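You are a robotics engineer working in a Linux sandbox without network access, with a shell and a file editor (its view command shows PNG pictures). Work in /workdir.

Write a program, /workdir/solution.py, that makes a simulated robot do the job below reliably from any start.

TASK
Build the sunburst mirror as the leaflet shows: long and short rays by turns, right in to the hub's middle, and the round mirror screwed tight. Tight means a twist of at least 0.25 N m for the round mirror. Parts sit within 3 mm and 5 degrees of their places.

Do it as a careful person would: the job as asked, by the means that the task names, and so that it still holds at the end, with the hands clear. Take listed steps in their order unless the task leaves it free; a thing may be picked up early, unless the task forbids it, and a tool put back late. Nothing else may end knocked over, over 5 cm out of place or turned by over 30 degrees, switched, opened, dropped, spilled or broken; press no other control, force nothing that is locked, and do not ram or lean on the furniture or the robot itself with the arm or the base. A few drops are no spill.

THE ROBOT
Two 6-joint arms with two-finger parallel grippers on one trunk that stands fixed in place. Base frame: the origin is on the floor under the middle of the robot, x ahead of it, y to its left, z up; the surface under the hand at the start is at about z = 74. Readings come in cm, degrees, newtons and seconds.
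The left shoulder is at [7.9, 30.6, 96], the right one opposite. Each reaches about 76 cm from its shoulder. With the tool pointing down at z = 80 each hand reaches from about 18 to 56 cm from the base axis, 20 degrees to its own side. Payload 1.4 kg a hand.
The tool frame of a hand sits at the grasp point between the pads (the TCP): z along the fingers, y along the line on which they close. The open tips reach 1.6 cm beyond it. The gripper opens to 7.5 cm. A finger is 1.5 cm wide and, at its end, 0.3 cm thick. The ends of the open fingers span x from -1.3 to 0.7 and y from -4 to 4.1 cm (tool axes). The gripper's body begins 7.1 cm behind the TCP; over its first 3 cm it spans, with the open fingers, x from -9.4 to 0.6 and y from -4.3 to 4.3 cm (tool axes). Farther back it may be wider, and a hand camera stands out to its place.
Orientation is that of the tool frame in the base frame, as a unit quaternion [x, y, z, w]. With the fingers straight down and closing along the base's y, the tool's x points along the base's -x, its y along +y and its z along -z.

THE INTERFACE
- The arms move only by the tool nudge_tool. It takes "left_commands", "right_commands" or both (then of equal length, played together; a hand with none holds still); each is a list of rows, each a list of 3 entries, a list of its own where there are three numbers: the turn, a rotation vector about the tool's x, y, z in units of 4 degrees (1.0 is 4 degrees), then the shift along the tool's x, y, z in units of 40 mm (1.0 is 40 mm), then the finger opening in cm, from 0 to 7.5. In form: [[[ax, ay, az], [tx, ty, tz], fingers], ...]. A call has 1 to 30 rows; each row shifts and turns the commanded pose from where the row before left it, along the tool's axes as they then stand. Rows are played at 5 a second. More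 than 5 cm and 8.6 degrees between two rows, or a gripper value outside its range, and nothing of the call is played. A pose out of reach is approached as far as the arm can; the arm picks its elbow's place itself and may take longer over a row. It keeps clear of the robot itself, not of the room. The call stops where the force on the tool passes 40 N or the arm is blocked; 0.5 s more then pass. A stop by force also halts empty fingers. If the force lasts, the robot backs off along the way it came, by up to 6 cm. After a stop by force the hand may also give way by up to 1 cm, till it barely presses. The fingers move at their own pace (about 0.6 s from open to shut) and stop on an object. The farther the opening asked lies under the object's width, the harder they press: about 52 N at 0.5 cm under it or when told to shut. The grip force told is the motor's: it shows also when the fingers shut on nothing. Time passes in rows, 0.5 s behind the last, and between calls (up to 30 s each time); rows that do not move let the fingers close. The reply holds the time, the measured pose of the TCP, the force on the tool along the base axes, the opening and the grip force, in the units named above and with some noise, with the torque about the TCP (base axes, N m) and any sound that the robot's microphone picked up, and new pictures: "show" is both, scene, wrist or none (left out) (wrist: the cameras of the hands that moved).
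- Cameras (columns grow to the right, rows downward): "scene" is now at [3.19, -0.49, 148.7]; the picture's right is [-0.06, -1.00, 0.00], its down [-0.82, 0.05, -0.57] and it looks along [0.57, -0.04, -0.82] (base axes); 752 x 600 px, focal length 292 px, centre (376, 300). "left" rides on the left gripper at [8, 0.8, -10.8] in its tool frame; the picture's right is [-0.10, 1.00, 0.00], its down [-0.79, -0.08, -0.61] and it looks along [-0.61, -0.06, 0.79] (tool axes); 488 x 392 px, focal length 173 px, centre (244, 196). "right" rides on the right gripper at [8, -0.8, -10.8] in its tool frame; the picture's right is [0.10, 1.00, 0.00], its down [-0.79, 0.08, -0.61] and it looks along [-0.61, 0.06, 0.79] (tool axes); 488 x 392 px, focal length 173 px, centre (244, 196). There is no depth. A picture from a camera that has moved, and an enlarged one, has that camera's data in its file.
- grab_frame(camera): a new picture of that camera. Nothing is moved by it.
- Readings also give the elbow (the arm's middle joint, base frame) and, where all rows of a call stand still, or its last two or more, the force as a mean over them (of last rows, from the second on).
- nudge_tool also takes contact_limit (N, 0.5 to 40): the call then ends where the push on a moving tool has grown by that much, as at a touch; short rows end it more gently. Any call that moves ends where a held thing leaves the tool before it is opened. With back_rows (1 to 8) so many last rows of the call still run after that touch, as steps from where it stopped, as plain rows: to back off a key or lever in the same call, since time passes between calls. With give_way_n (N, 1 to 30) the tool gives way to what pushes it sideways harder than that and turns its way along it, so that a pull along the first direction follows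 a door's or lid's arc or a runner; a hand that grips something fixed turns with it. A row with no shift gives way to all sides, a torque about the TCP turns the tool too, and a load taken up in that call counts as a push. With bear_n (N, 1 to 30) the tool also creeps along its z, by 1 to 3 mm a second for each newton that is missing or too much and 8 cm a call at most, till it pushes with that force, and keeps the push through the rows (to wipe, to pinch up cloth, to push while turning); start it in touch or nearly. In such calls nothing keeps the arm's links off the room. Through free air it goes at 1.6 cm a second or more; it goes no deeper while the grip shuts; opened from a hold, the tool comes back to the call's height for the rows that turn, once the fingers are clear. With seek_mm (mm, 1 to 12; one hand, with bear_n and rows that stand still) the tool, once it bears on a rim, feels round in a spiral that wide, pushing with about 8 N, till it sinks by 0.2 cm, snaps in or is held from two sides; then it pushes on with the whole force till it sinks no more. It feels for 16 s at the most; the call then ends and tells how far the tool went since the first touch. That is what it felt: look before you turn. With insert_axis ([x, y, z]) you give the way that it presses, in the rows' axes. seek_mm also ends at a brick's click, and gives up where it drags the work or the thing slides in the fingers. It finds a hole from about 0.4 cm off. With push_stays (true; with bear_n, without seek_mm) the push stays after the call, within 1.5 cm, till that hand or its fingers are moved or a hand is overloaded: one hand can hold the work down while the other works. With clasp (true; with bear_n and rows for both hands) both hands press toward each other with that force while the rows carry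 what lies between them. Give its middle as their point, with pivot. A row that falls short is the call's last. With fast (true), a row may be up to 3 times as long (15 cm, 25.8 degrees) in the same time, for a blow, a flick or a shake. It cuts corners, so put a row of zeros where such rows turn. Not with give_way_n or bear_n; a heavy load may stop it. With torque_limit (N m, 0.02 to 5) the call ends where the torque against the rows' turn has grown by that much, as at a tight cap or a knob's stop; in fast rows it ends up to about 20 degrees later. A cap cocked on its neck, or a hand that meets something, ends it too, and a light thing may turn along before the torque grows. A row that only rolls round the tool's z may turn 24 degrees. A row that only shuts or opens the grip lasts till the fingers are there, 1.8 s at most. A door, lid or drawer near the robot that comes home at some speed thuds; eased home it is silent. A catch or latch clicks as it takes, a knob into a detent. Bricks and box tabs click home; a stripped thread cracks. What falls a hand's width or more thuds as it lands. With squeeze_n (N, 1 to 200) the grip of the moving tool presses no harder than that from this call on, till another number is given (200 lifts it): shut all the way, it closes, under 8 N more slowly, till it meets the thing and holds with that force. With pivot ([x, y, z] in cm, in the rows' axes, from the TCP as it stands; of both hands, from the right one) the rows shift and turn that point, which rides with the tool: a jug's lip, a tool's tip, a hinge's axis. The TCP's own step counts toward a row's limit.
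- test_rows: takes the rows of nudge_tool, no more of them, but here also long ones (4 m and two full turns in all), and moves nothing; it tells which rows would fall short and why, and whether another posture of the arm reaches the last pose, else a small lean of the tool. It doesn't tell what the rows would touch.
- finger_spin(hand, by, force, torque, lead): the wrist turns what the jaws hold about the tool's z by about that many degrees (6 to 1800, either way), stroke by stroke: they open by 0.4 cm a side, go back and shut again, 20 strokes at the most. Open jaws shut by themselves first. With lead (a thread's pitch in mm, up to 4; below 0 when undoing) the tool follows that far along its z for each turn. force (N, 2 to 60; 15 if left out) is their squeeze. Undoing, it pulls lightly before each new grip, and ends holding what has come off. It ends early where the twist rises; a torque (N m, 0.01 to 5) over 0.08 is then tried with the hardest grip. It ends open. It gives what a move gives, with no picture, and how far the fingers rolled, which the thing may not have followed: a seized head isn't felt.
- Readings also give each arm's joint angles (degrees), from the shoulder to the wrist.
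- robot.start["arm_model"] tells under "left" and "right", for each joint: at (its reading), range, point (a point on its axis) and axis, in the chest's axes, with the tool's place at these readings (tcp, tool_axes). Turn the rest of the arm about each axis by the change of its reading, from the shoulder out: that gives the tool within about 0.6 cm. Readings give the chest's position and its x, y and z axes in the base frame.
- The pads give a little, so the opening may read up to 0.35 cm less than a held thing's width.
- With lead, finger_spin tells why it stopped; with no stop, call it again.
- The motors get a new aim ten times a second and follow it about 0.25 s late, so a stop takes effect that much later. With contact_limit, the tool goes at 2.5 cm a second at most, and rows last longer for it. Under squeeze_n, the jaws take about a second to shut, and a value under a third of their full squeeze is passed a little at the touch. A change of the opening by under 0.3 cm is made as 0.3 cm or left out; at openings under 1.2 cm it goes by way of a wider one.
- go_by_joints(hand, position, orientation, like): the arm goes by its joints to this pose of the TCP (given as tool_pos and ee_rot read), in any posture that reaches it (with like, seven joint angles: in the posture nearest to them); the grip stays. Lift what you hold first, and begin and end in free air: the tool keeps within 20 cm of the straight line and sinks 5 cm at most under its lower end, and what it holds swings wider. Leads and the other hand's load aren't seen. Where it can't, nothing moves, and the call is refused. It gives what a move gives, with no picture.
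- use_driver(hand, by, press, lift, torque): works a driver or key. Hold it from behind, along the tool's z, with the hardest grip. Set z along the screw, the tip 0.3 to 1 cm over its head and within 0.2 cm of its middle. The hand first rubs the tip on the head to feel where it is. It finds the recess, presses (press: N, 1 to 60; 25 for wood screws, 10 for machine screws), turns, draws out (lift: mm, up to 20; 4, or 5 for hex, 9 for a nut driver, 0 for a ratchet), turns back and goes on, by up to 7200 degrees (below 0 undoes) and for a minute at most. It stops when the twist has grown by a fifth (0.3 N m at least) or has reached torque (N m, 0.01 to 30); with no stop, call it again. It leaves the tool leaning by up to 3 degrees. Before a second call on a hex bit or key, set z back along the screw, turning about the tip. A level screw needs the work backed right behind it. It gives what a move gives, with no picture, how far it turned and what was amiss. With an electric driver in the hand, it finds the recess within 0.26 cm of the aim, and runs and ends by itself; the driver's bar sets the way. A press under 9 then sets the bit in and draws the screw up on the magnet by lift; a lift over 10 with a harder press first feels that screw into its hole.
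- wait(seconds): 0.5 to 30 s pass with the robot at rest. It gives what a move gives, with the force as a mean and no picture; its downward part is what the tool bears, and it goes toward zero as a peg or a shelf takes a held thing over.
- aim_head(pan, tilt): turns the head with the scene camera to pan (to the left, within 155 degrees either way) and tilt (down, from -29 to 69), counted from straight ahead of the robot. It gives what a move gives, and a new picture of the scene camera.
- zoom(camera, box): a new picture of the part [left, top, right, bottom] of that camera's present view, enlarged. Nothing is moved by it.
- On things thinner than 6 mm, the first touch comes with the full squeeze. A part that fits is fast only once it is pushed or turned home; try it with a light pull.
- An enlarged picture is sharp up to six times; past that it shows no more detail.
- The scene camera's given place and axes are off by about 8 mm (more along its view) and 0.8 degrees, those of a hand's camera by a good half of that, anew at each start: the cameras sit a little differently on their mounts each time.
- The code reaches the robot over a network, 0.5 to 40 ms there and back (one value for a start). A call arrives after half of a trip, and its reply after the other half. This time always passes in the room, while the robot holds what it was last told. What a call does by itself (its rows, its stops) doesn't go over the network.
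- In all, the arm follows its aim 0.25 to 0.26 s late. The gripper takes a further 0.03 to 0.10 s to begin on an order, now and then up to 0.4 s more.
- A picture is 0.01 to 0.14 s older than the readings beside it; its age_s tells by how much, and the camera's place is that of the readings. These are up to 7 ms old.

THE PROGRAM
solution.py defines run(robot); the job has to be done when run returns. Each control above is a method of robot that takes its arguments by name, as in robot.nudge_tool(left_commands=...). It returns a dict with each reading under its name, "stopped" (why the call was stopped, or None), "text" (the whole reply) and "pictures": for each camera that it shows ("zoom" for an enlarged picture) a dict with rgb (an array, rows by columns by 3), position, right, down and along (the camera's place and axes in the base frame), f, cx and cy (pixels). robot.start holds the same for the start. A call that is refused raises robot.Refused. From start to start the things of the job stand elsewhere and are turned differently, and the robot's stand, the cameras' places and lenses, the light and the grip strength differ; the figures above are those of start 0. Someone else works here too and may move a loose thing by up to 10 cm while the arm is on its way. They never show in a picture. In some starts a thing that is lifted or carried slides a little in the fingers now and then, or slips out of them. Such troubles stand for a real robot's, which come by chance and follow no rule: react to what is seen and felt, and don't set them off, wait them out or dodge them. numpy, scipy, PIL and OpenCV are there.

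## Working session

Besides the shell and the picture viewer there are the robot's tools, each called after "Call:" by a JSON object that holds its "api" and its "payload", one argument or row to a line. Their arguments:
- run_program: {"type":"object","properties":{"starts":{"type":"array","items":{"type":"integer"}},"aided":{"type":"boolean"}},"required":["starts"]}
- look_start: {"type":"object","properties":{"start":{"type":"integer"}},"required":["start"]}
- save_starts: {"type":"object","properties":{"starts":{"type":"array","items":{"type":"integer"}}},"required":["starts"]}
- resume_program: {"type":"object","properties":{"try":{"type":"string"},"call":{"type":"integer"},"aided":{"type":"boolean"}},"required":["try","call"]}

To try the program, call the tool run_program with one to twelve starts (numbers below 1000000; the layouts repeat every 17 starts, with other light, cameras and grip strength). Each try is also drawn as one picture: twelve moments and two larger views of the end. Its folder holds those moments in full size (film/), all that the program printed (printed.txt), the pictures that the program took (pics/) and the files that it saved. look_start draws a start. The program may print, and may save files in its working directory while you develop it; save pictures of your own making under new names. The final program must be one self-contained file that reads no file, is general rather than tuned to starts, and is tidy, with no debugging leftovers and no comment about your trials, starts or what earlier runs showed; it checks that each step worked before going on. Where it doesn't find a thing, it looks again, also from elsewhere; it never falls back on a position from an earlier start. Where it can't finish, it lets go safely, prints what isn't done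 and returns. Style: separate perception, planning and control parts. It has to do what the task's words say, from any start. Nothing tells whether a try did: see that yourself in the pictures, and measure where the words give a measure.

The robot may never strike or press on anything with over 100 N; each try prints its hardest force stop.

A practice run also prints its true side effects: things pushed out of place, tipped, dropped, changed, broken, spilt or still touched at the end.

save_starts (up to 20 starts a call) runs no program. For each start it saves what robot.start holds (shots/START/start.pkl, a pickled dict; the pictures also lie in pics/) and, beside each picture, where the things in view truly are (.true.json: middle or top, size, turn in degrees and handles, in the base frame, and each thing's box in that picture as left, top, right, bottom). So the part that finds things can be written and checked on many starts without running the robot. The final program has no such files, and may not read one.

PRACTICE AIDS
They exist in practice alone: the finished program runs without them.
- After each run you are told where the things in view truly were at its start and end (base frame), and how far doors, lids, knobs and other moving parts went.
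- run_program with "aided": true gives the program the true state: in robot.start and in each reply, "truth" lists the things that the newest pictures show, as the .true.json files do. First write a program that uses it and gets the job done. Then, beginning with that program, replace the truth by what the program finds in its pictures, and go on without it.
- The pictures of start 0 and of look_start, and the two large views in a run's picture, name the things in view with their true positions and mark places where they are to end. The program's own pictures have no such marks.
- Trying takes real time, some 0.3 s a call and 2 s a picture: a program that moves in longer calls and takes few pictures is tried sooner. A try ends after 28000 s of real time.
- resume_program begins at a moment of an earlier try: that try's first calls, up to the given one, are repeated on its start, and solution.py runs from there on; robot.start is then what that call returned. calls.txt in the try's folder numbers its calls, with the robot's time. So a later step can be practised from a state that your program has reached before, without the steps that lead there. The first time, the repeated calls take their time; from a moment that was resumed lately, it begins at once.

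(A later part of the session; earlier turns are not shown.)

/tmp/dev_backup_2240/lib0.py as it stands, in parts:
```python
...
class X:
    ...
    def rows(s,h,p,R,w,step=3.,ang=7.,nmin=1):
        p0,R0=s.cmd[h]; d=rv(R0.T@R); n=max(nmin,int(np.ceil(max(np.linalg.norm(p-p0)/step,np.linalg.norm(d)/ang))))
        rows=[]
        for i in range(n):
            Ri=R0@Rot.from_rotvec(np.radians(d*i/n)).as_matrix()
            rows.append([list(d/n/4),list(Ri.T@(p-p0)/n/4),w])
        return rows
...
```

```bash
cd /workdir/dev; cat env.py; ls /tmp/seats*.pkl; ls /workdir/runs | tail -6; grep -h -E "seat|GAPS|PUSH|check|TRUE" /workdir/runs/037_*7*/notes.txt | tail -75 | cut -c1-200
```

```text
import glob
CTX={}; LOG=[]; TRUTH=[]
def note(*a):
    if CTX.get('verbose'): print(*a)
for f in sorted(glob.glob('/workdir/dev/p[123]*.py'))+['/workdir/dev/dbg.py']: exec(open(f).read())
/tmp/seats.pkl
036_start5
036_start6
037_start14
037_start4
037_start6
037_start7
[1228 1834s v298]     seat 11 long -72 [ 0.08  0.01 -0.01 -1.09  0.1  -0.77] 0.90 61 0.58
[1228 1834s v298]     seat 12 short -46 [-0.08  0.02 -0.   -0.15  0.01  0.09] 0.66 29 0.40
[1228 1834s v298]     seat 4 short 108 [ 0.08 -0.03 -0.    0.08 -0.    0.21] 0.98 45 0.49
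[1228 1834s v298]     seat 10 short -98 [ 0.1   0.02 -0.   -0.33  0.03  0.2 ] 0.98 43 0.59
[1228 1834s v298]     seat 6 short 160 [ 0.06 -0.01 -0.01  0.1   0.05 -0.14] 0.82 37 0.52
[1231 1843s v299]    check [-0.12 -0.06 -0.01  0.07  0.08 -0.03] 0.90 469
[1231 1843s v299]     seat 1 long 31 [ 0.02  0.03 -0.   -0.01  0.06 -0.94] 0.88 60 0.64
[1231 1843s v299]     seat 13 long -20 [-0.08  0.09  0.    0.19  0.05 -0.96] 0.84 57 0.61
[1231 1843s v299]     seat 0 short 5 [ 0.06  0.02 -0.    0.27  0.03 -0.4 ] 0.93 42 0.62
[1231 1843s v299]     seat 2 short 57 [ 0.01 -0.    0.    0.08 -0.01  0.27] 1.00 43 0.73
[1234 1852s v300]    check [-0.05  0.02 -0.03 -0.03 -0.04  0.14] 0.95 353
[1234 1852s v300]     seat 7 long -175 [ 0.15 -0.   -0.    0.03  0.   -0.31] 0.94 61 0.68
[1234 1852s v300]     seat 8 short -149 [-0.08 -0.02 -0.    0.55  0.01  0.08] 0.98 42 0.63
[1236 1856s v301]    check [ 0.15  0.16 -0.08  0.22 -0.18 -0.12] 0.88 440
[1238 1859s v302]    check [-0.02 -0.13 -0.02 -0.42 -0.12 -0.09] 0.81 406
[1240 1863s v303]    check [-0.12  0.05 -0.03 -0.22 -0.03 -0.02] 0.86 307
[1240 1863s v303]     seat 3 long 82 [ 0.05 -0.06  0.01  0.84 -0.02  1.45] 1.00 70 0.72
[1240 1863s v303] GAPS [ 0.06  0.02  0.01  0.05  0.08  0.03  0.06  0.15 -0.08 -0.14  0.1   0.08 -0.08 -0.08] [7]
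[1240 1863s v303] TRUE hub [37.3, -0.9, 75.6] -45.00 gaps -72:0.22 161:0.15 -20:-0.09 -148:-0.07 -174:0.26 -46:0.00 136:0.00 -97:0.26 84:-0.05 6:0.04 -122:0.12 110:-0.01 31:-0.07 58:-0.07
[1242 1865s v304]    check [-0.25 -0.08 -0.02 -0.1   0.07  0.12] 0.86 560
[1258 1882s v304]   PUSH 7 0.15 left True 1.08 [-0.04  0.    0.    0.06  0.08 -0.2 ]
[1263 1887s v305]    check [ 0.35 -0.02 -0.02  0.05  0.11 -0.14] 0.91 476
[1263 1887s v305]     seat 3 long 82 [ 0.14 -0.01 -0.   -0.35  0.02  0.82] 0.85 57 0.53
[1263 1887s v305]     seat 11 long -72 [ 0.06  0.04  0.    0.15  0.02 -0.69] 0.68 54 0.44
[1263 1887s v305]     seat 13 long -21 [-0.11  0.06  0.   -0.09  0.01 -0.57] 0.86 56 0.63
[1263 1887s v305]     seat 12 short -46 [-0.1   0.02 -0.    0.02  0.04 -0.17] 0.82 36 0.55
[1263 1887s v305]     seat 4 short 108 [ 0.06 -0.01 -0.   -0.24  0.02 -0.01] 0.81 42 0.50
[1263 1887s v305]     seat 10 short -98 [ 0.16 -0.01 -0.    0.    0.   -0.01] 0.72 36 0.52
[1263 1887s v305]     seat 2 short 57 [ 0.06  0.01 -0.   -0.44  0.02  0.36] 0.98 43 0.59
[1265 1891s v306]    check [ 0.   -0.01 -0.02 -0.71 -0.22 -0.17] 0.87 371
[1265 1891s v306]     seat 1 long 31 [ 0.04  0.03 -0.   -0.28  0.03 -0.71] 0.97 64 0.71
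[1265 1891s v306]     seat 5 long 134 [ 0.13 -0.07  0.01  0.14 -0.01  1.44] 0.91 80 0.64
[1265 1891s v306]     seat 0 short 5 [ 0.04 -0.   -0.    0.37  0.03 -0.25] 0.91 40 0.57
[1265 1891s v306]     seat 6 short 159 [ 0.28 -0.01 -0.   -0.29  0.02  0.73] 0.88 51 0.43
[1268 1901s v307]    check [-0.03  0.01 -0.11  0.02  0.1   0.24] 0.91 324
[1268 1901s v307]     seat 9 long -123 [ 0.12 -0.    0.   -0.02 -0.01  0.43] 0.97 66 0.65
[1268 1901s v307]     seat 8 short -149 [-0.04  0.01 -0.   -0.37  0.01  0.02] 0.96 44 0.62
[1270 1906s v308]    check [ 0.21  0.11 -0.08 -0.04  0.06 -0.1 ] 0.86 278
[1270 1906s v308]     seat 7 long -175 [ 0.21  0.05 -0.01  0.93  0.06 -0.65] 0.63 45 0.47
[1270 1906s v308] GAPS [ 0.04  0.04  0.06  0.14  0.06  0.13  0.28  0.21 -0.04  0.12  0.16  0.06 -0.1  -0.11] [7, 10, 6]
[1270 1906s v308] TRUE hub [37.3, -0.9, 75.6] -45.00 gaps -72:0.22 161:0.05 -20:0.00 -147:-0.02 -174:0.26 -46:0.00 136:0.00 -97:0.26 84:-0.05 6:0.04 -122:0.12 109:-0.04 31:0.01 58:-0.07
[1272 1911s v309]    check [-0.27  0.03 -0.03 -0.2   0.05  0.24] 0.84 534
[1288 1926s v309]   PUSH 7 0.21 left True 1.08 [-0.09 -0.06 -0.01 -0.09  0.15 -0.02]
[1293 1934s v310]    check [ 0.1  -0.22 -0.01 -0.04 -0.08 -0.43] 0.77 186
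[1303 1945s v310]   PUSH 10 0.16 left False 1.08 [-0.19  0.15 -0.06  0.07  0.2   0.06]
[1308 1952s v311]    check [-0.06  0.33 -0.02 -0.19  0.02  0.17] 0.86 381
[1324 1968s v311]   PUSH 6 0.28 left True 1.08 [-0.04  0.01  0.03  0.33 -0.01  0.02]
[1329 1974s v312]    check [ 0.23 -0.24 -0.02 -0.04 -0.    0.09] 0.89 544
[1329 1974s v312]     seat 9 long -123 [-0.05 -0.01 -0.   -0.33  0.04  0.21] 0.99 88 0.66
[1329 1974s v312]     seat 1 long 31 [ 0.04  0.04 -0.01 -0.32  0.01 -1.05] 0.74 63 0.47
[1329 1974s v312]     seat 3 long 82 [ 0.07 -0.08  0.01  0.18 -0.02  0.98] 0.99 89 0.73
[1329 1974s v312]     seat 11 long -72 [ 1.01  0.02  0.    0.18 -0.02 -0.6 ] 0.62 45 0.45
[1329 1974s v312]     seat 0 short 5 [ 0.06 -0.   -0.01 -0.35  0.06 -0.34] 0.98 42 0.58
[1329 1974s v312]     seat 10 short -98 [ 0.06 -0.01 -0.    0.09  0.03 -0.12] 0.77 44 0.53
[1329 1974s v312]     seat 2 short 57 [ 0.09  0.01 -0.   -0.13  0.03  0.26] 0.97 54 0.55
[1331 1979s v313]    check [-0.09  0.03 -0.01 -0.25 -0.   -0.34] 0.85 443
[1331 1979s v313]     seat 5 long 133 [-0.06 -0.06  0.   -0.44  0.04  1.31] 0.80 64 0.54
[1331 1979s v313]     seat 13 long -21 [-0.02  0.05  0.   -0.11  0.04 -0.63] 0.66 45 0.52
[1331 1979s v313]     seat 12 short -47 [-0.03  0.02  0.    0.08  0.01 -0.06] 0.53 46 0.52
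[1331 1979s v313]     seat 4 short 108 [-0.01 -0.   -0.   -0.35  0.01  0.29] 1.00 43 0.59
[1331 1979s v313]     seat 6 short 159 [ 0.01 -0.03 -0.   -0.41  0.   -0.34] 0.91 42 0.52
[1334 1988s v314]    check [-0.04  0.12 -0.15 -0.04  0.07  0.89] 0.71 218
[1336 1992s v315]    check [ 0.2   0.   -0.05 -0.38  0.07 -0.81] 0.86 345
[1336 1992s v315]     seat 7 long -175 [ 0.22 -0.02 -0.   -0.08  0.01  0.09] 0.97 68 0.71
[1336 1992s v315]     seat 12 short -46 [-0.06  0.03 -0.   -0.12  0.01 -0.39] 0.86 38 0.46
[1336 1992s v315]     seat 8 short -149 [-0.05 -0.01 -0.    0.84  0.01  0.16] 0.98 43 0.58
[1336 1992s v315] GAPS [ 0.06  0.04  0.09  0.07 -0.01 -0.06  0.01  0.22 -0.05 -0.05  0.06  1.01 -0.06 -0.02] [7, 11]
[1336 1992s v315] TRUE hub [37.4, -0.9, 75.6] -45.00 gaps -72:0.22 160:0.09 -20:0.00 -148:0.02 -174:0.26 -46:0.00 135:0.07 -97:0.26 84:-0.05 6:0.04 -122:0.17 109:-0.04 31:-0.07 58:-0.07
[1338 1999s v316]    check [-0.24  0.03 -0.01 -0.14  0.15  0.15] 0.86 546
[1354 2015s v316]   PUSH 7 0.22 left True 1.08 [-0.05 -0.02 -0.02 -0.02  0.15 -0.11]
[1361 2031s v317]    check [-0.1  -0.15 -0.05  0.19 -0.04  0.08] 0.81 259
[1369 2039s v317]   PUSH 11 1.01 right False 1.08 [-0.92 -0.02 -0.    0.05  0.13 -0.15]
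[1547 2307s v330] checkpoint 1547
[1552 2307s v335] TRUE hub [37.0, -0.5, 75.7] -47.00 gaps -72:-0.13 159:0.03 -21:-0.06 -150:-0.00 -175:0.14 -46:0.08 134:0.07 -98:0.48 83:0.08 5:0.03 -124:0.20 108:0.09 31:0.01 56:0.09
[1552 2307s v335] TRUE hub [37.0, -0.5, 75.7] -47.00 gaps -72:-0.13 159:0.03 -21:-0.06 -150:-0.00 -175:0.14 -46:0.08 134:0.07 -98:0.48 83:0.08 5:0.03 -124:0.20 108:0.09 31:0.01 56:0.09
```

```bash
cd /workdir/dev; cat p3_kin.py | sed -n 1,121p; cat nn.py sm.py ins.py
```

```text
# ---------------------------------------------------------------------------
# Planning: the arm's kinematics and paths
# ---------------------------------------------------------------------------

SIDES = {"left": 1.0, "right": -1.0}
UPPER_ARM, FOREARM, WRIST = 26.4, math.hypot(24.5, 6.0), 7.4
FOREARM_BEND = bearing((24.5, 6.0))
HAND = turn(y=90.0) @ shift(4.395, 0.0, 16.625)
HAND_BACK = inverse(HAND)
DOWN = turn(y=180.0)
JOINT_LOW = np.array([-135.0, -70.0, 32.0, -83.0, -80.0, -113.0])
JOINT_HIGH = np.array([135.0, 105.0, 160.0, 83.0, 80.0, 113.0])


def arm_root(side):
    return np.array([6.0, 30.0 * SIDES[side], 96.0])


def to_polar(joints):
    """Swing, reach and height of the wrist, pitch, tilt and roll of the hand."""
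    pitch = joints[1] + joints[2] + joints[3]
    links = ((UPPER_ARM, joints[1]), (FOREARM, joints[1] + joints[2] - FOREARM_BEND), (WRIST, pitch))
    reach = 2.0 + sum(length * sind(angle) for length, angle in links)
    height = sum(length * cosd(angle) for length, angle in links)
    return np.array([joints[0], reach, height, pitch, joints[4], joints[5]])


def from_polar(polar):
    """The joints for a polar pose. Beyond the arm's reach the elbow comes out straight."""
    swing, reach, height, pitch, tilt, roll = polar
    r, z = reach - 2.0 - WRIST * sind(pitch), height - WRIST * cosd(pitch)
    cosine = (r * r + z * z - UPPER_ARM ** 2 - FOREARM ** 2) / (2 * UPPER_ARM * FOREARM)
    bend = math.degrees(math.acos(max(-1.0, min(1.0, cosine))))
    shoulder = bearing((z, r)) - bearing((UPPER_ARM + FOREARM * cosd(bend), FOREARM * sind(bend)))
    elbow = bend + FOREARM_BEND
    return np.array([swing, shoulder, elbow, pitch - shoulder - elbow, tilt, roll])


def tool_pose(side, joints):
    swing, reach, height, pitch, tilt, roll = to_polar(joints)
    wrist = shift(*arm_root(side)) @ turn(z=swing) @ shift(reach, 0.0, height)
    return wrist @ turn(y=pitch - 90.0) @ turn(z=tilt) @ turn(x=roll) @ HAND


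def arm_joints(side, pose):
    wrist = pose @ HAND_BACK
    offset = place_of(wrist) - arm_root(side)
    swing = bearing(offset)
    axes = turn(z=-swing) @ wrist
    pitch = (bearing((axes[0, 0], -axes[2, 0])) + 90.0) % 360.0
    tilt = math.degrees(math.asin(max(-1.0, min(1.0, axes[1, 0]))))
    roll = bearing((axes[1, 1], -axes[1, 2]))
    return from_polar([swing, math.hypot(offset[0], offset[1]), offset[2], pitch, tilt, roll])


def elbow_place(side, joints):
    reach = 2.0 + UPPER_ARM * sind(joints[1])
    return arm_root(side) + reach * heading(joints[0]) + [0.0, 0.0, UPPER_ARM * cosd(joints[1])]


def joint_room(joints):
    """Degrees left to the nearest joint limit; negative if the pose can't be taken."""
    return float(np.minimum(joints - JOINT_LOW, JOINT_HIGH - joints).min())


def slopes(function, values, step=0.01):
    """A function's value and its derivatives by each of the values."""
    base = function(values)
    return base, np.array([function(values + step * e) - base for e in np.eye(len(values))]).T / step


def read_joints(side, reply):
    """The joint readings, refined with the finer readings of tool and elbow."""
    told, sign = reply[side + "_joint angles"], -SIDES[side]
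    rough = np.array([sign * told[0], told[1], told[3], told[4], sign * (90.0 - told[5]), sign * told[6]])
    tool = shift(*reply[side + "_tool_pos"])
    tool[:3, :3] = Rotation.from_quat(reply[side + "_ee_rot"]).as_matrix()

    def misfit(joints):
        off = twist(inverse(tool) @ tool_pose(side, joints))
        elbow = elbow_place(side, joints) - reply[side + "_elbow"]
        return np.r_[(joints - rough) / 0.03, off[:3] / 0.01, off[3:] / 0.04, elbow / 0.01]

    error, slope = slopes(misfit, rough)
    return rough - np.linalg.lstsq(slope, error, rcond=None)[0]


def eased(count):
    """Shares of a way for so many rows, starting and ending slowly."""
    speed = np.minimum(np.minimum(np.arange(count), np.arange(count)[::-1]) + 1.0, 3.0)
    return np.cumsum(speed) / speed.sum()


def sampled(side, joints_at, pace):
    """Joints along a way, at most pace cm and twice as many degrees apart."""
    poses = [tool_pose(side, joints_at(t)) for t in np.linspace(0.0, 1.0, 9)]
    steps = [twist(inverse(a) @ b) for a, b in zip(poses, poses[1:])]
    rows = 8 * max(max(norm(s[:3]), norm(s[3:]) / 2.1) for s in steps) / pace
    return [joints_at(t) for t in eased(math.ceil(rows + min(rows, 2.0)) or 1)]


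def swing_path(side, start, goal, pace):
    a, b = to_polar(start), to_polar(goal)
    return sampled(side, lambda t: from_polar(a + t * (b - a)), pace)


def straight_path(side, start, goal, pace, pivot=(0.0, 0.0, 0.0)):
    """The pivot, a point of the tool, goes straight while the tool turns evenly about it."""
    a, b = (tool_pose(side, joints) @ shift(*pivot) for joints in (start, goal))
    run, spin = place_of(b) - place_of(a), twist(inverse(a) @ b)[3:]
    back = inverse(shift(*pivot))
    return sampled(side, lambda t: arm_joints(side, shift(*run * t) @ a @ turn(*spin * t) @ back), pace)


def camera_pose(picture):
    pose = shift(*picture["position"])
    axes = np.array([picture["right"], picture["down"], picture["along"]]).T
    pose[:3, :3] = Rotation.from_matrix(axes).as_matrix()
    return pose


import sys,re
run,a,b=sys.argv[1],int(sys.argv[2]),int(sys.argv[3]); W=int(sys.argv[4]) if len(sys.argv)>4 else 170; last=''
for l in open(f'/workdir/runs/{run}/notes.txt'):
    m=re.match(r'\[(\d+) \d+s (v-?\d+)\] +(.*)',l)
    if m and a<=int(m[1])<=b:
        t=re.sub(r' +',' ',m[3]).replace('[ ','[').replace(' ]',']').replace('0.','.'); k=t.split()[0]
        if k in('disc','scores','stacked','spot','checkpoint') or k==last=='STOP': continue
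        last=k; print(m[1],m[2],t[:W])
"""summary of runs: sm.py glob [regex]"""
import sys,glob,re,os
pat=re.compile(sys.argv[2] if len(sys.argv)>2 else r'TROUBLE|STOP|END|PUSH|Traceback')
W=int(sys.argv[3]) if len(sys.argv)>3 else 170
for d in sorted(glob.glob('/workdir/runs/'+sys.argv[1]),key=lambda d:[int(x) for x in re.findall(r'\d+',os.path.basename(d))]):
    if not os.path.exists(d+'/notes.txt'): continue
    L=open(d+'/notes.txt').read().splitlines(); print('==',os.path.basename(d),L[-1].split(']')[0]+']')
    last=''
    for l in L:
        if 'STOP' in l and 'STOP' in last: continue
        if pat.search(l): last=l; print('  ',re.sub(' +',' ',l)[:W])
import sys,glob,re,numpy as np
np.set_printoptions(precision=2,suppress=True,linewidth=200)
vec=lambda s:[np.array(x.split(),float) for x in re.findall(r'\[([-\d\s.e+]+)\]',s.split('] ',1)[1])]
for g in sys.argv[1:]:
  for d in sorted(glob.glob('/workdir/runs/'+g)):
    rows=[];cur=None
    for l in open(d+'/notes.txt'):
        b=l.split('] ',1)[1]
        if b.startswith('SLOT'): cur=dict(n=0,ins=None,end=None,gap=None,t=l.split()[2][:-1],rev=0,hub=None,ok=1); rows.append(cur)
        if cur is None: continue
        if re.match(r'long \[|short \[',b): cur['rev']='True' in b; cur['k']=b[0]
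        if b.startswith('     off') and cur['end'] is None: cur['n']+=1
        if b.startswith('   held') and cur['end'] is None: cur['hub']=vec(l)[1]; cur['hs']=float(b.split()[-2])
        if b.startswith('     in') and cur['ins'] is None: cur['ins']=vec(l)[0]
        if b.startswith('     end'): cur['end']=vec(l)[0]
        if b.startswith('    seat') and cur['gap'] is None: cur['gap']=vec(l)[0][0]
        if b.startswith('TROUBLE') and cur['gap'] is None or "isn't in its slot" in b: cur['ok']=0
    R=[r for r in rows if r['ins'] is not None and r['end'] is not None]
    f=lambda k:' '.join('%.0f'%(100*x) for x in k)
    print('==',d.split('/')[-1],len(rows),'ok',''.join(str(r['ok']) for r in rows),'\n kind',' '.join(r['k']+'r'*r['rev']+str(r['n']) for r in R),'\n y',f([r['ins'][1]+1.3*np.sin(np.radians(r['ins'][5])) for r in R]),'\n z',f([r['ins'][2] for r in R]),'\n hubmove',f([np.hypot(*r['hub'][:2]) for r in R]),'\n hubsup',f([r['hs'] for r in R]),'\n endx',f([r['end'][0] for r in R]),'\n gap',f([r['gap'] if r['gap'] is not None else 9 for r in R]))
```

```bash
cd /workdir/dev; python - <<'E'
import glob,re,numpy as np
np.set_printoptions(precision=2,suppress=True,linewidth=200)
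for d in sorted(glob.glob('/workdir/runs/03[67]_*')):
    L=open(d+'/notes.txt').read().splitlines(); rows=[]
    for i,l in enumerate(L):
        if '      in [' in l:
            a=np.array(l.split('in [')[1].rstrip(']').split(),float)
            if i+1<len(L) and ' end [' in L[i+1]:
                e=np.array(L[i+1].split('end [')[1].rstrip(']').split(),float)
                nxt=[x for x in L[i+2:i+12] if 'TROUBLE' in x or 'TRUE' in x][:1]
                rows.append((l.split(']')[0],a[1]+1.3*np.sin(np.radians(a[5])),a[2],e[0],e[1],e[2],'BAD' if nxt and 'TROUBLE' in nxt[0] else ''))
    R=np.array([r[1:6] for r in rows]); print(d[-12:],len(R),'lat',np.percentile(abs(R[:,0]),[50,90,100]),'inz',np.percentile(R[:,1],[10,50,90,100]),'endx',np.percentile(R[:,2],[0,50,100]),'endz',np.percentile(R[:,4],[0,50,90,100]))
    for r in rows:
        if r[6] or r[5]>0.3 or abs(r[1])>0.12: print('   ',r[0],np.array(r[1:6]),r[6])
E
```

```text
s/036_start2 14 lat [0.03 0.04 0.04] inz [-0.12 -0.    0.22  0.33] endx [-0.25 -0.08  0.21] endz [-0.09  0.09  0.23  0.33]
    [496 719s v130 [-0.03  0.04 -0.25  0.12  0.33] 
s/036_start4 23 lat [0.17 0.35 0.45] inz [-0.15  0.06  0.22  0.44] endx [-0.36 -0.01  0.22] endz [-0.12  0.09  0.29  0.41]
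    [135 248s v65 [ 0.19  0.23 -0.06  0.11  0.33] 
    [169 303s v74 [-0.34  0.11 -0.01 -0.15  0.25] 
    [205 361s v82 [-0.18  0.02  0.22 -0.03  0.05] 
    [233 408s v89 [0.34 0.16 0.03 0.2  0.28] BAD
    [311 524s v113 [ 0.45  0.2  -0.35 -0.17 -0.03] BAD
    [363 599s v128 [ 0.31 -0.17 -0.32 -0.03  0.08] 
    [485 793s v157 [0.41 0.06 0.11 0.14 0.06] 
    [1530 2524s v436 [ 0.34  0.18 -0.02  0.23  0.29] 
    [1559 2564s v444 [-0.35  0.01  0.   -0.12  0.12] 
    [1600 2642s v457 [ 0.27 -0.33 -0.17 -0.33 -0.04] BAD
    [1653 2726s v473 [ 0.17  0.09 -0.36 -0.2   0.09] 
    [1754 2891s v508 [-0.05  0.44  0.14  0.05  0.41] 
    [1854 3050s v539 [ 0.22  0.22 -0.3   0.    0.12] BAD
s/036_start5 14 lat [0.04 0.09 0.18] inz [-0.07  0.02  0.15  0.32] endx [-0.15 -0.07  0.24] endz [-0.2   0.07  0.13  0.16]
    [436 690s v142 [-0.18  0.32 -0.11 -0.    0.11] 
s/036_start6 19 lat [0.06 0.31 0.36] inz [-0.13  0.02  0.27  0.36] endx [-0.51 -0.06  0.39] endz [-0.15  0.09  0.29  0.4 ]
    [160 284s v71 [0.31 0.14 0.08 0.1  0.31] 
    [197 338s v81 [-0.36 -0.11 -0.3  -0.14 -0.08] 
    [235 394s v91 [ 0.07  0.27  0.01 -0.06  0.4 ] BAD
    [328 541s v122 [-0.13 -0.1  -0.07 -0.02 -0.1 ] 
    [358 581s v130 [ 0.28 -0.19 -0.35 -0.2   0.14] BAD
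    [448 720s v155 [-0.31 -0.06 -0.51 -0.1   0.24] BAD
/037_start14 14 lat [0.03 0.05 0.05] inz [-0.02  0.1   0.2   0.37] endx [-0.23 -0.04  0.22] endz [-0.08  0.05  0.23  0.31]
    [585 901s v167 [ 0.04  0.18 -0.05 -0.01  0.31] 
s/037_start4 15 lat [0.03 0.1  0.16] inz [-0.1   0.05  0.21  0.24] endx [-0.32 -0.01  0.07] endz [-0.13  0.01  0.14  0.42]
    [259 457s v97 [ 0.16 -0.67 -0.15 -0.21 -0.13] 
    [428 718s v139 [ 0.03  0.03 -0.32  0.06  0.42] 
s/037_start6 17 lat [0.04 0.13 0.19] inz [0.01 0.16 0.3  0.42] endx [-0.3  -0.07  0.05] endz [-0.13  0.12  0.46  0.52]
    [139 269s v65 [ 0.13  0.42  0.02 -0.01  0.47] BAD
    [183 335s v81 [ 0.19  0.28  0.05 -0.04  0.45] BAD
    [263 459s v105 [-0.14  0.14  0.04 -0.09 -0.13] 
    [454 732s v155 [-0.03  0.05 -0.17  0.1   0.31] 
    [940 1366s v254 [ 0.12 -0.   -0.3  -0.01  0.52] 
s/037_start7 14 lat [0.03 0.04 0.13] inz [-0.02  0.1   0.33  0.35] endx [-0.35 -0.11  0.22] endz [-0.16  0.08  0.32  0.38]
    [262 451s v89 [-0.13 -0.03 -0.24 -0.03  0.02] 
    [406 650s v116 [-0.05  0.19  0.18  0.11  0.38] 
    [807 1158s v195 [-0.    0.33  0.05  0.05  0.33] 
```

```bash
cd /workdir/dev; sed -i "s/.replace('0.','.')//" nn.py; python nn.py 037_start6 112 200 200
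```

```text
114 v55 offsets right [0.92 -0.03 1.16 0.3 -1.43 -1.56] [0.04 0.12 -0.3 0.05 -0.49 0.11] [0.52 -0.44 0.01 0.09 0.1 0.03] [0.07 0.66 -0.32 0.46 -0.28 0.02] hub [35.97 7.15 74. 0. 0. -10.95] rms 0.97
119 v60 hub [36. 7.17 73.97 0.02 0.11 -10.91] 0.88 243
119 v60 SURVEY 0 [] {'long': 7, 'short': 7, 'plate': 1, 'mirror': 1} amiss []
119 v60 TRUE hub [36.8, 7.0, 75.6] 40.00 gaps 
119 v60 SLOT 3 long 66.23
120 v60 long [43.58 29.45 76.] ('left', False, 0.0) 0.00 0.00 3.60 0.00
121 v61 see [0.17 -0.01 -0.3 -2.94 -1.04 0.57] 0.96 99 pitch -1.0 true tilt 0 dz -0.19
127 v61 width 1.10 [-0.01 0.03 -0.02 -0.07 0.11 -0.07] 0.00 3.60 5.00
130 v62 held [0.07 -0.12 -0.01 -0.27 0.72 0.53] 0.94 46 hub [-0.15 -0.16 -0.03 0.04 0.07 0.01] 0.94 144
130 v62 off [0.51 -0.21 2.34 -0.07 1.02 0.6] [0.41 0.67 0.74]
135 v63 held [0.01 -0.01 -0.06 -0.26 0.44 0.04] 0.92 45 hub [-0.02 0.13 0.06 0.08 0.03 0.04] 0.93 137
135 v63 off [0.41 -0.24 0.9 -0.41 0.26 -0.07] [0.4 -0.15 0.74]
137 v64 held [0.01 0. -0.04 -0.15 -0.12 -0.4] 0.93 43 hub [0.04 0.06 0.03 -0.01 -0.03 0.14] 0.93 138
137 v64 off [0.4 -0.18 0.95 -0.3 0.04 -0.7] [0.39 -0.05 0.74]
139 v65 held [-0. -0.02 0. -0.12 0.65 0.16] 0.90 45 hub [-0.02 0.01 -0.09 -0.03 -0.02 0.] 0.94 134
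139 v65 in [0.33 0.13 0.42 0.71 0.94 -0.13]
140 v65 end [0.02 -0.01 0.47 -0.02 0.06 0.17]
145 v66 check [0.11 0.11 0.17 0.02 -0.22 0.16] 0.87 194
147 v67 check [0.06 0.13 0.13 0.06 -0.06 0.17] 0.90 199
150 v68 check [-0.09 -0.15 0.02 0.13 0.12 -0.43] 0.92 259
152 v69 check [-0. 0.34 -0.07 0.28 0.26 0.39] 0.89 231
154 v70 check [-0.07 -0.1 -0.04 0.07 0.21 0.03] 0.85 278
154 v70 seat 3 long 67 [-0.02 0.06 -0.03 -0.22 0.22 0.05] 0.58 54 0.57
156 v71 check [0.17 -0.04 0.11 -0.1 -0.02 -0.02] 0.84 217
156 v71 seat 3 long 67 [-0.07 0.02 -0.01 0.1 0.07 0.22] 0.60 47 0.65
156 v71 TROUBLE a ray isn't in its slot 
162 v76 hub [36.01 7.16 73.94 -0.06 0.02 -10.93] 0.86 238
162 v76 SURVEY 0 [] {'long': 7, 'short': 7, 'plate': 1, 'mirror': 1} amiss []
162 v76 TRUE hub [36.8, 7.0, 75.6] 40.00 gaps 66:-0.01/75.5/22
162 v76 SLOT 1 long 14.79
163 v76 long [38.25 10.55 75.2] ('left', False, 0.0) 0.00 0.00 3.60 0.00
164 v77 see [-0.25 0.39 -0.86 0.3 -0.88 0.14] 0.75 85 pitch -0.9 true tilt 22 dz -1.07
170 v77 width 1.10 [-0.04 0.1 -0.06 -0.28 -0.32 -0.11] 0.00 3.60 5.00
173 v78 held [0.18 -0.12 0.9 0.15 6.28 -0.15] 0.98 46 hub [0.01 -0.18 -0.06 -0.12 -0.01 -1.22] 0.93 139
173 v78 off [0.51 0.28 2.88 0.37 6.54 1.03] [-0.28 0.92 0.74]
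178 v79 held [-0.02 0. 0.06 0.06 0.42 -0.01] 0.98 40 hub [0.14 0.24 0.07 0.01 -0.07 0.35] 0.93 126
178 v79 off [0.39 -0.28 1.09 -0.15 0.32 -0.31] [0.26 -0.16 0.74]
181 v80 held [-0.02 0. 0.05 0.07 0.3 -0.05] 0.96 41 hub [0.01 -0.03 -0.01 0.15 -0.07 -0.05] 0.91 123
181 v80 off [0.64 -0.09 1.05 0.13 -0.1 0.1] [0.52 0.02 0.74]
183 v81 held [-0.05 -0. 0.13 0.19 0.33 0.13] 0.98 40 hub [-0.09 0.01 -0.11 -0.02 0.12 -0.02] 0.95 124
183 v81 in [0.27 0.18 0.28 1.05 0.96 0.28]
184 v81 end [0.05 -0.04 0.45 -0.47 -0.55 0.07]
189 v82 check [0.06 0.18 -0.01 -0.15 0.02 0.47] 0.84 183
191 v83 check [0.16 0. 0.13 -0.19 -0.08 0.04] 0.91 254
191 v83 seat 1 long 14 [-0.12 0.01 0.01 -0.4 -0.06 0.7] 0.67 55 0.76
194 v84 check [-0.09 -0.19 0.03 0.05 -0.02 -0.48] 0.90 219
196 v85 check [-0.04 0.35 -0.09 0.11 0.13 0.48] 0.88 262
198 v86 check [0.02 -0.05 -0.06 -0.05 0.06 -0.06] 0.85 224
198 v86 seat 1 long 14 [-0.05 0.04 -0.01 0.5 0.1 0.22] 0.56 46 0.82
200 v87 check [0.15 -0.13 0.15 -0.06 -0.3 0.02] 0.84 190
200 v87 TROUBLE a ray isn't in its slot 
```

```bash
cd /workdir/dev; cat v.py; cat dbg.py; sed -n 1,60p p2_fit.py; python v.py 037_start6 1.0 64 65 66 71
```

```text
import sys
exec(open('/workdir/dev/env.py').read())
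show([rv_(sys.argv[1],int(n)).rgb for n in sys.argv[3:]],3 if len(sys.argv)<10 else 4,s=float(sys.argv[2]))
import pickle, glob
np.set_printoptions(precision=2,suppress=True,linewidth=200)
def picpose(p):
    T=np.eye(4); T[:3,:3]=Rotation.from_matrix(np.array([p['right'],p['down'],p['along']]).T).as_matrix(); T[:3,3]=p['position']; return T
def loadpk(n): return pickle.load(open(sorted(glob.glob('/workdir/runs/'+n+'.pkl'))[0],'rb'))
def loadv(n):
    p=loadpk(n); v=View(p,picpose(p)); v.pic=p; return v
def overlay(view,items,name=None,s=2,hidden=None):
    im=cv2.resize(view.rgb,None,fx=s,fy=s,interpolation=cv2.INTER_CUBIC); C=[(0,255,0),(255,0,255),(0,120,255),(255,0,0)]
    for k,(m,T) in enumerate(items):
        P=carry(T,m.edges(carry(inverse(T),view.eye))[:,:3])
        if hidden is not None: P=P[~hidden(P,view.eye)]
        for u in view.project(P):
            if abs(u).max()<3000: cv2.circle(im,tuple(np.round((u*s-.5)*16).astype(int).tolist()),16,C[k%4],-1,cv2.LINE_AA,4)
    if name: cv2.imwrite(name,im[...,::-1])
    return im
def rv_(run,n):
    d=loadpk(f'{run}/v{n:03d}'); d['rgb']=cv2.imdecode(d['jpg'],1)[...,::-1].copy(); v=View(d,d['pose']); v.rec=d
    if 'tool' in d: v.mask=hand_mask(v,d['tool'],d['w'])
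    return v
def show(ims,cols=3,name='/tmp/a.png',s=1.0):
    h=max(i.shape[0] for i in ims); w=max(i.shape[1] for i in ims); W=np.zeros((h*((len(ims)+cols-1)//cols),w*min(cols,len(ims)),3),np.uint8)
    for k,i in enumerate(ims): W[k//cols*h:k//cols*h+i.shape[0],k%cols*w:k%cols*w+i.shape[1]]=i
    if s!=1: W=cv2.resize(W,None,fx=s,fy=s,interpolation=cv2.INTER_AREA)
    cv2.imwrite(name,W[...,::-1])
# ---------------------------------------------------------------------------
# Perception: pictures and edge models
# ---------------------------------------------------------------------------

TABLE = 74.0
SLOTS = 14
SLOT_STEP = 360.0 / SLOTS
SLOT_FLOOR, TOOTH_TOP, SLOT_HALF = 0.6, 1.44, 0.64
BOSS_RADIUS, BOSS_TOP, HUB_RADIUS, STUD_TOP = 3.8, 1.66, 6.8, 3.3
BAR_HALF, BALL = 0.6, 1.2
PLATE_SEAT, PLATE_FLOOR = 1.8, 0.2
RAY_LENGTH = {"long": 12.2, "short": 8.8}
RAY_LOOKS = {"long": (0.021, 1.205, 0.03), "short": (0.013, 1.18, 0.05)}

ANY, DARK, BRIGHT = 0, 1, -1


class View:
    """A picture and the pose of the camera that took it."""

    def __init__(self, picture, pose):
        self.rgb = picture["rgb"]
        self.pose = pose
        self.f = picture["f"]
        self.centre = np.array([picture["cx"], picture["cy"]])
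        self.size = np.array(self.rgb.shape[1::-1])
        self.eye = place_of(pose)
        self.smooth = cv2.GaussianBlur(self.rgb.astype(np.float32), (0, 0), 0.7)
        self.mask = np.zeros(self.rgb.shape[:2], np.uint8)

    def project(self, points):
        local = (np.asarray(points, float) - self.eye) @ self.pose[:3, :3]
        return self.centre + self.f * local[..., :2] / np.maximum(local[..., 2:], 0.5)

    def sight(self, pixels):
        flat = (np.asarray(pixels, float) - self.centre) / self.f
        return unit(np.concatenate([flat, np.ones_like(flat[..., :1])], -1) @ self.pose[:3, :3].T)

    def on_level(self, pixels, height):
        sight = self.sight(pixels)
        return self.eye + sight * (height - self.eye[2]) / sight[..., 2:]

    def shows(self, pixels, margin=2.0):
        """Which pixels lie in the picture and aren't masked."""
        whole = np.clip(pixels, 0, self.size - 1).astype(int)
        return np.all((pixels > margin) & (pixels < self.size - margin), -1) & (self.mask[whole[..., 1], whole[..., 0]] == 0)

    def colours(self, pixels):
        """Smoothed colours at a grid (rows, columns, 2) of pixel positions."""
        grid = (pixels - 0.5).astype(np.float32)
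        return cv2.remap(self.smooth, grid, None, cv2.INTER_LINEAR, borderMode=cv2.BORDER_REPLICATE)


def edge_table(points, along, outward, shade, weight=1.0, slack=0.012):
    """One row for each edge point: place, direction, outward side, shade inside, weight, slack."""
    ones = np.ones((len(points), 1))
    return np.hstack([points] + [column * ones for column in (along, outward, shade, weight, slack)])


def circle_edges(radius, height, count, shade, weight=1.0):
```

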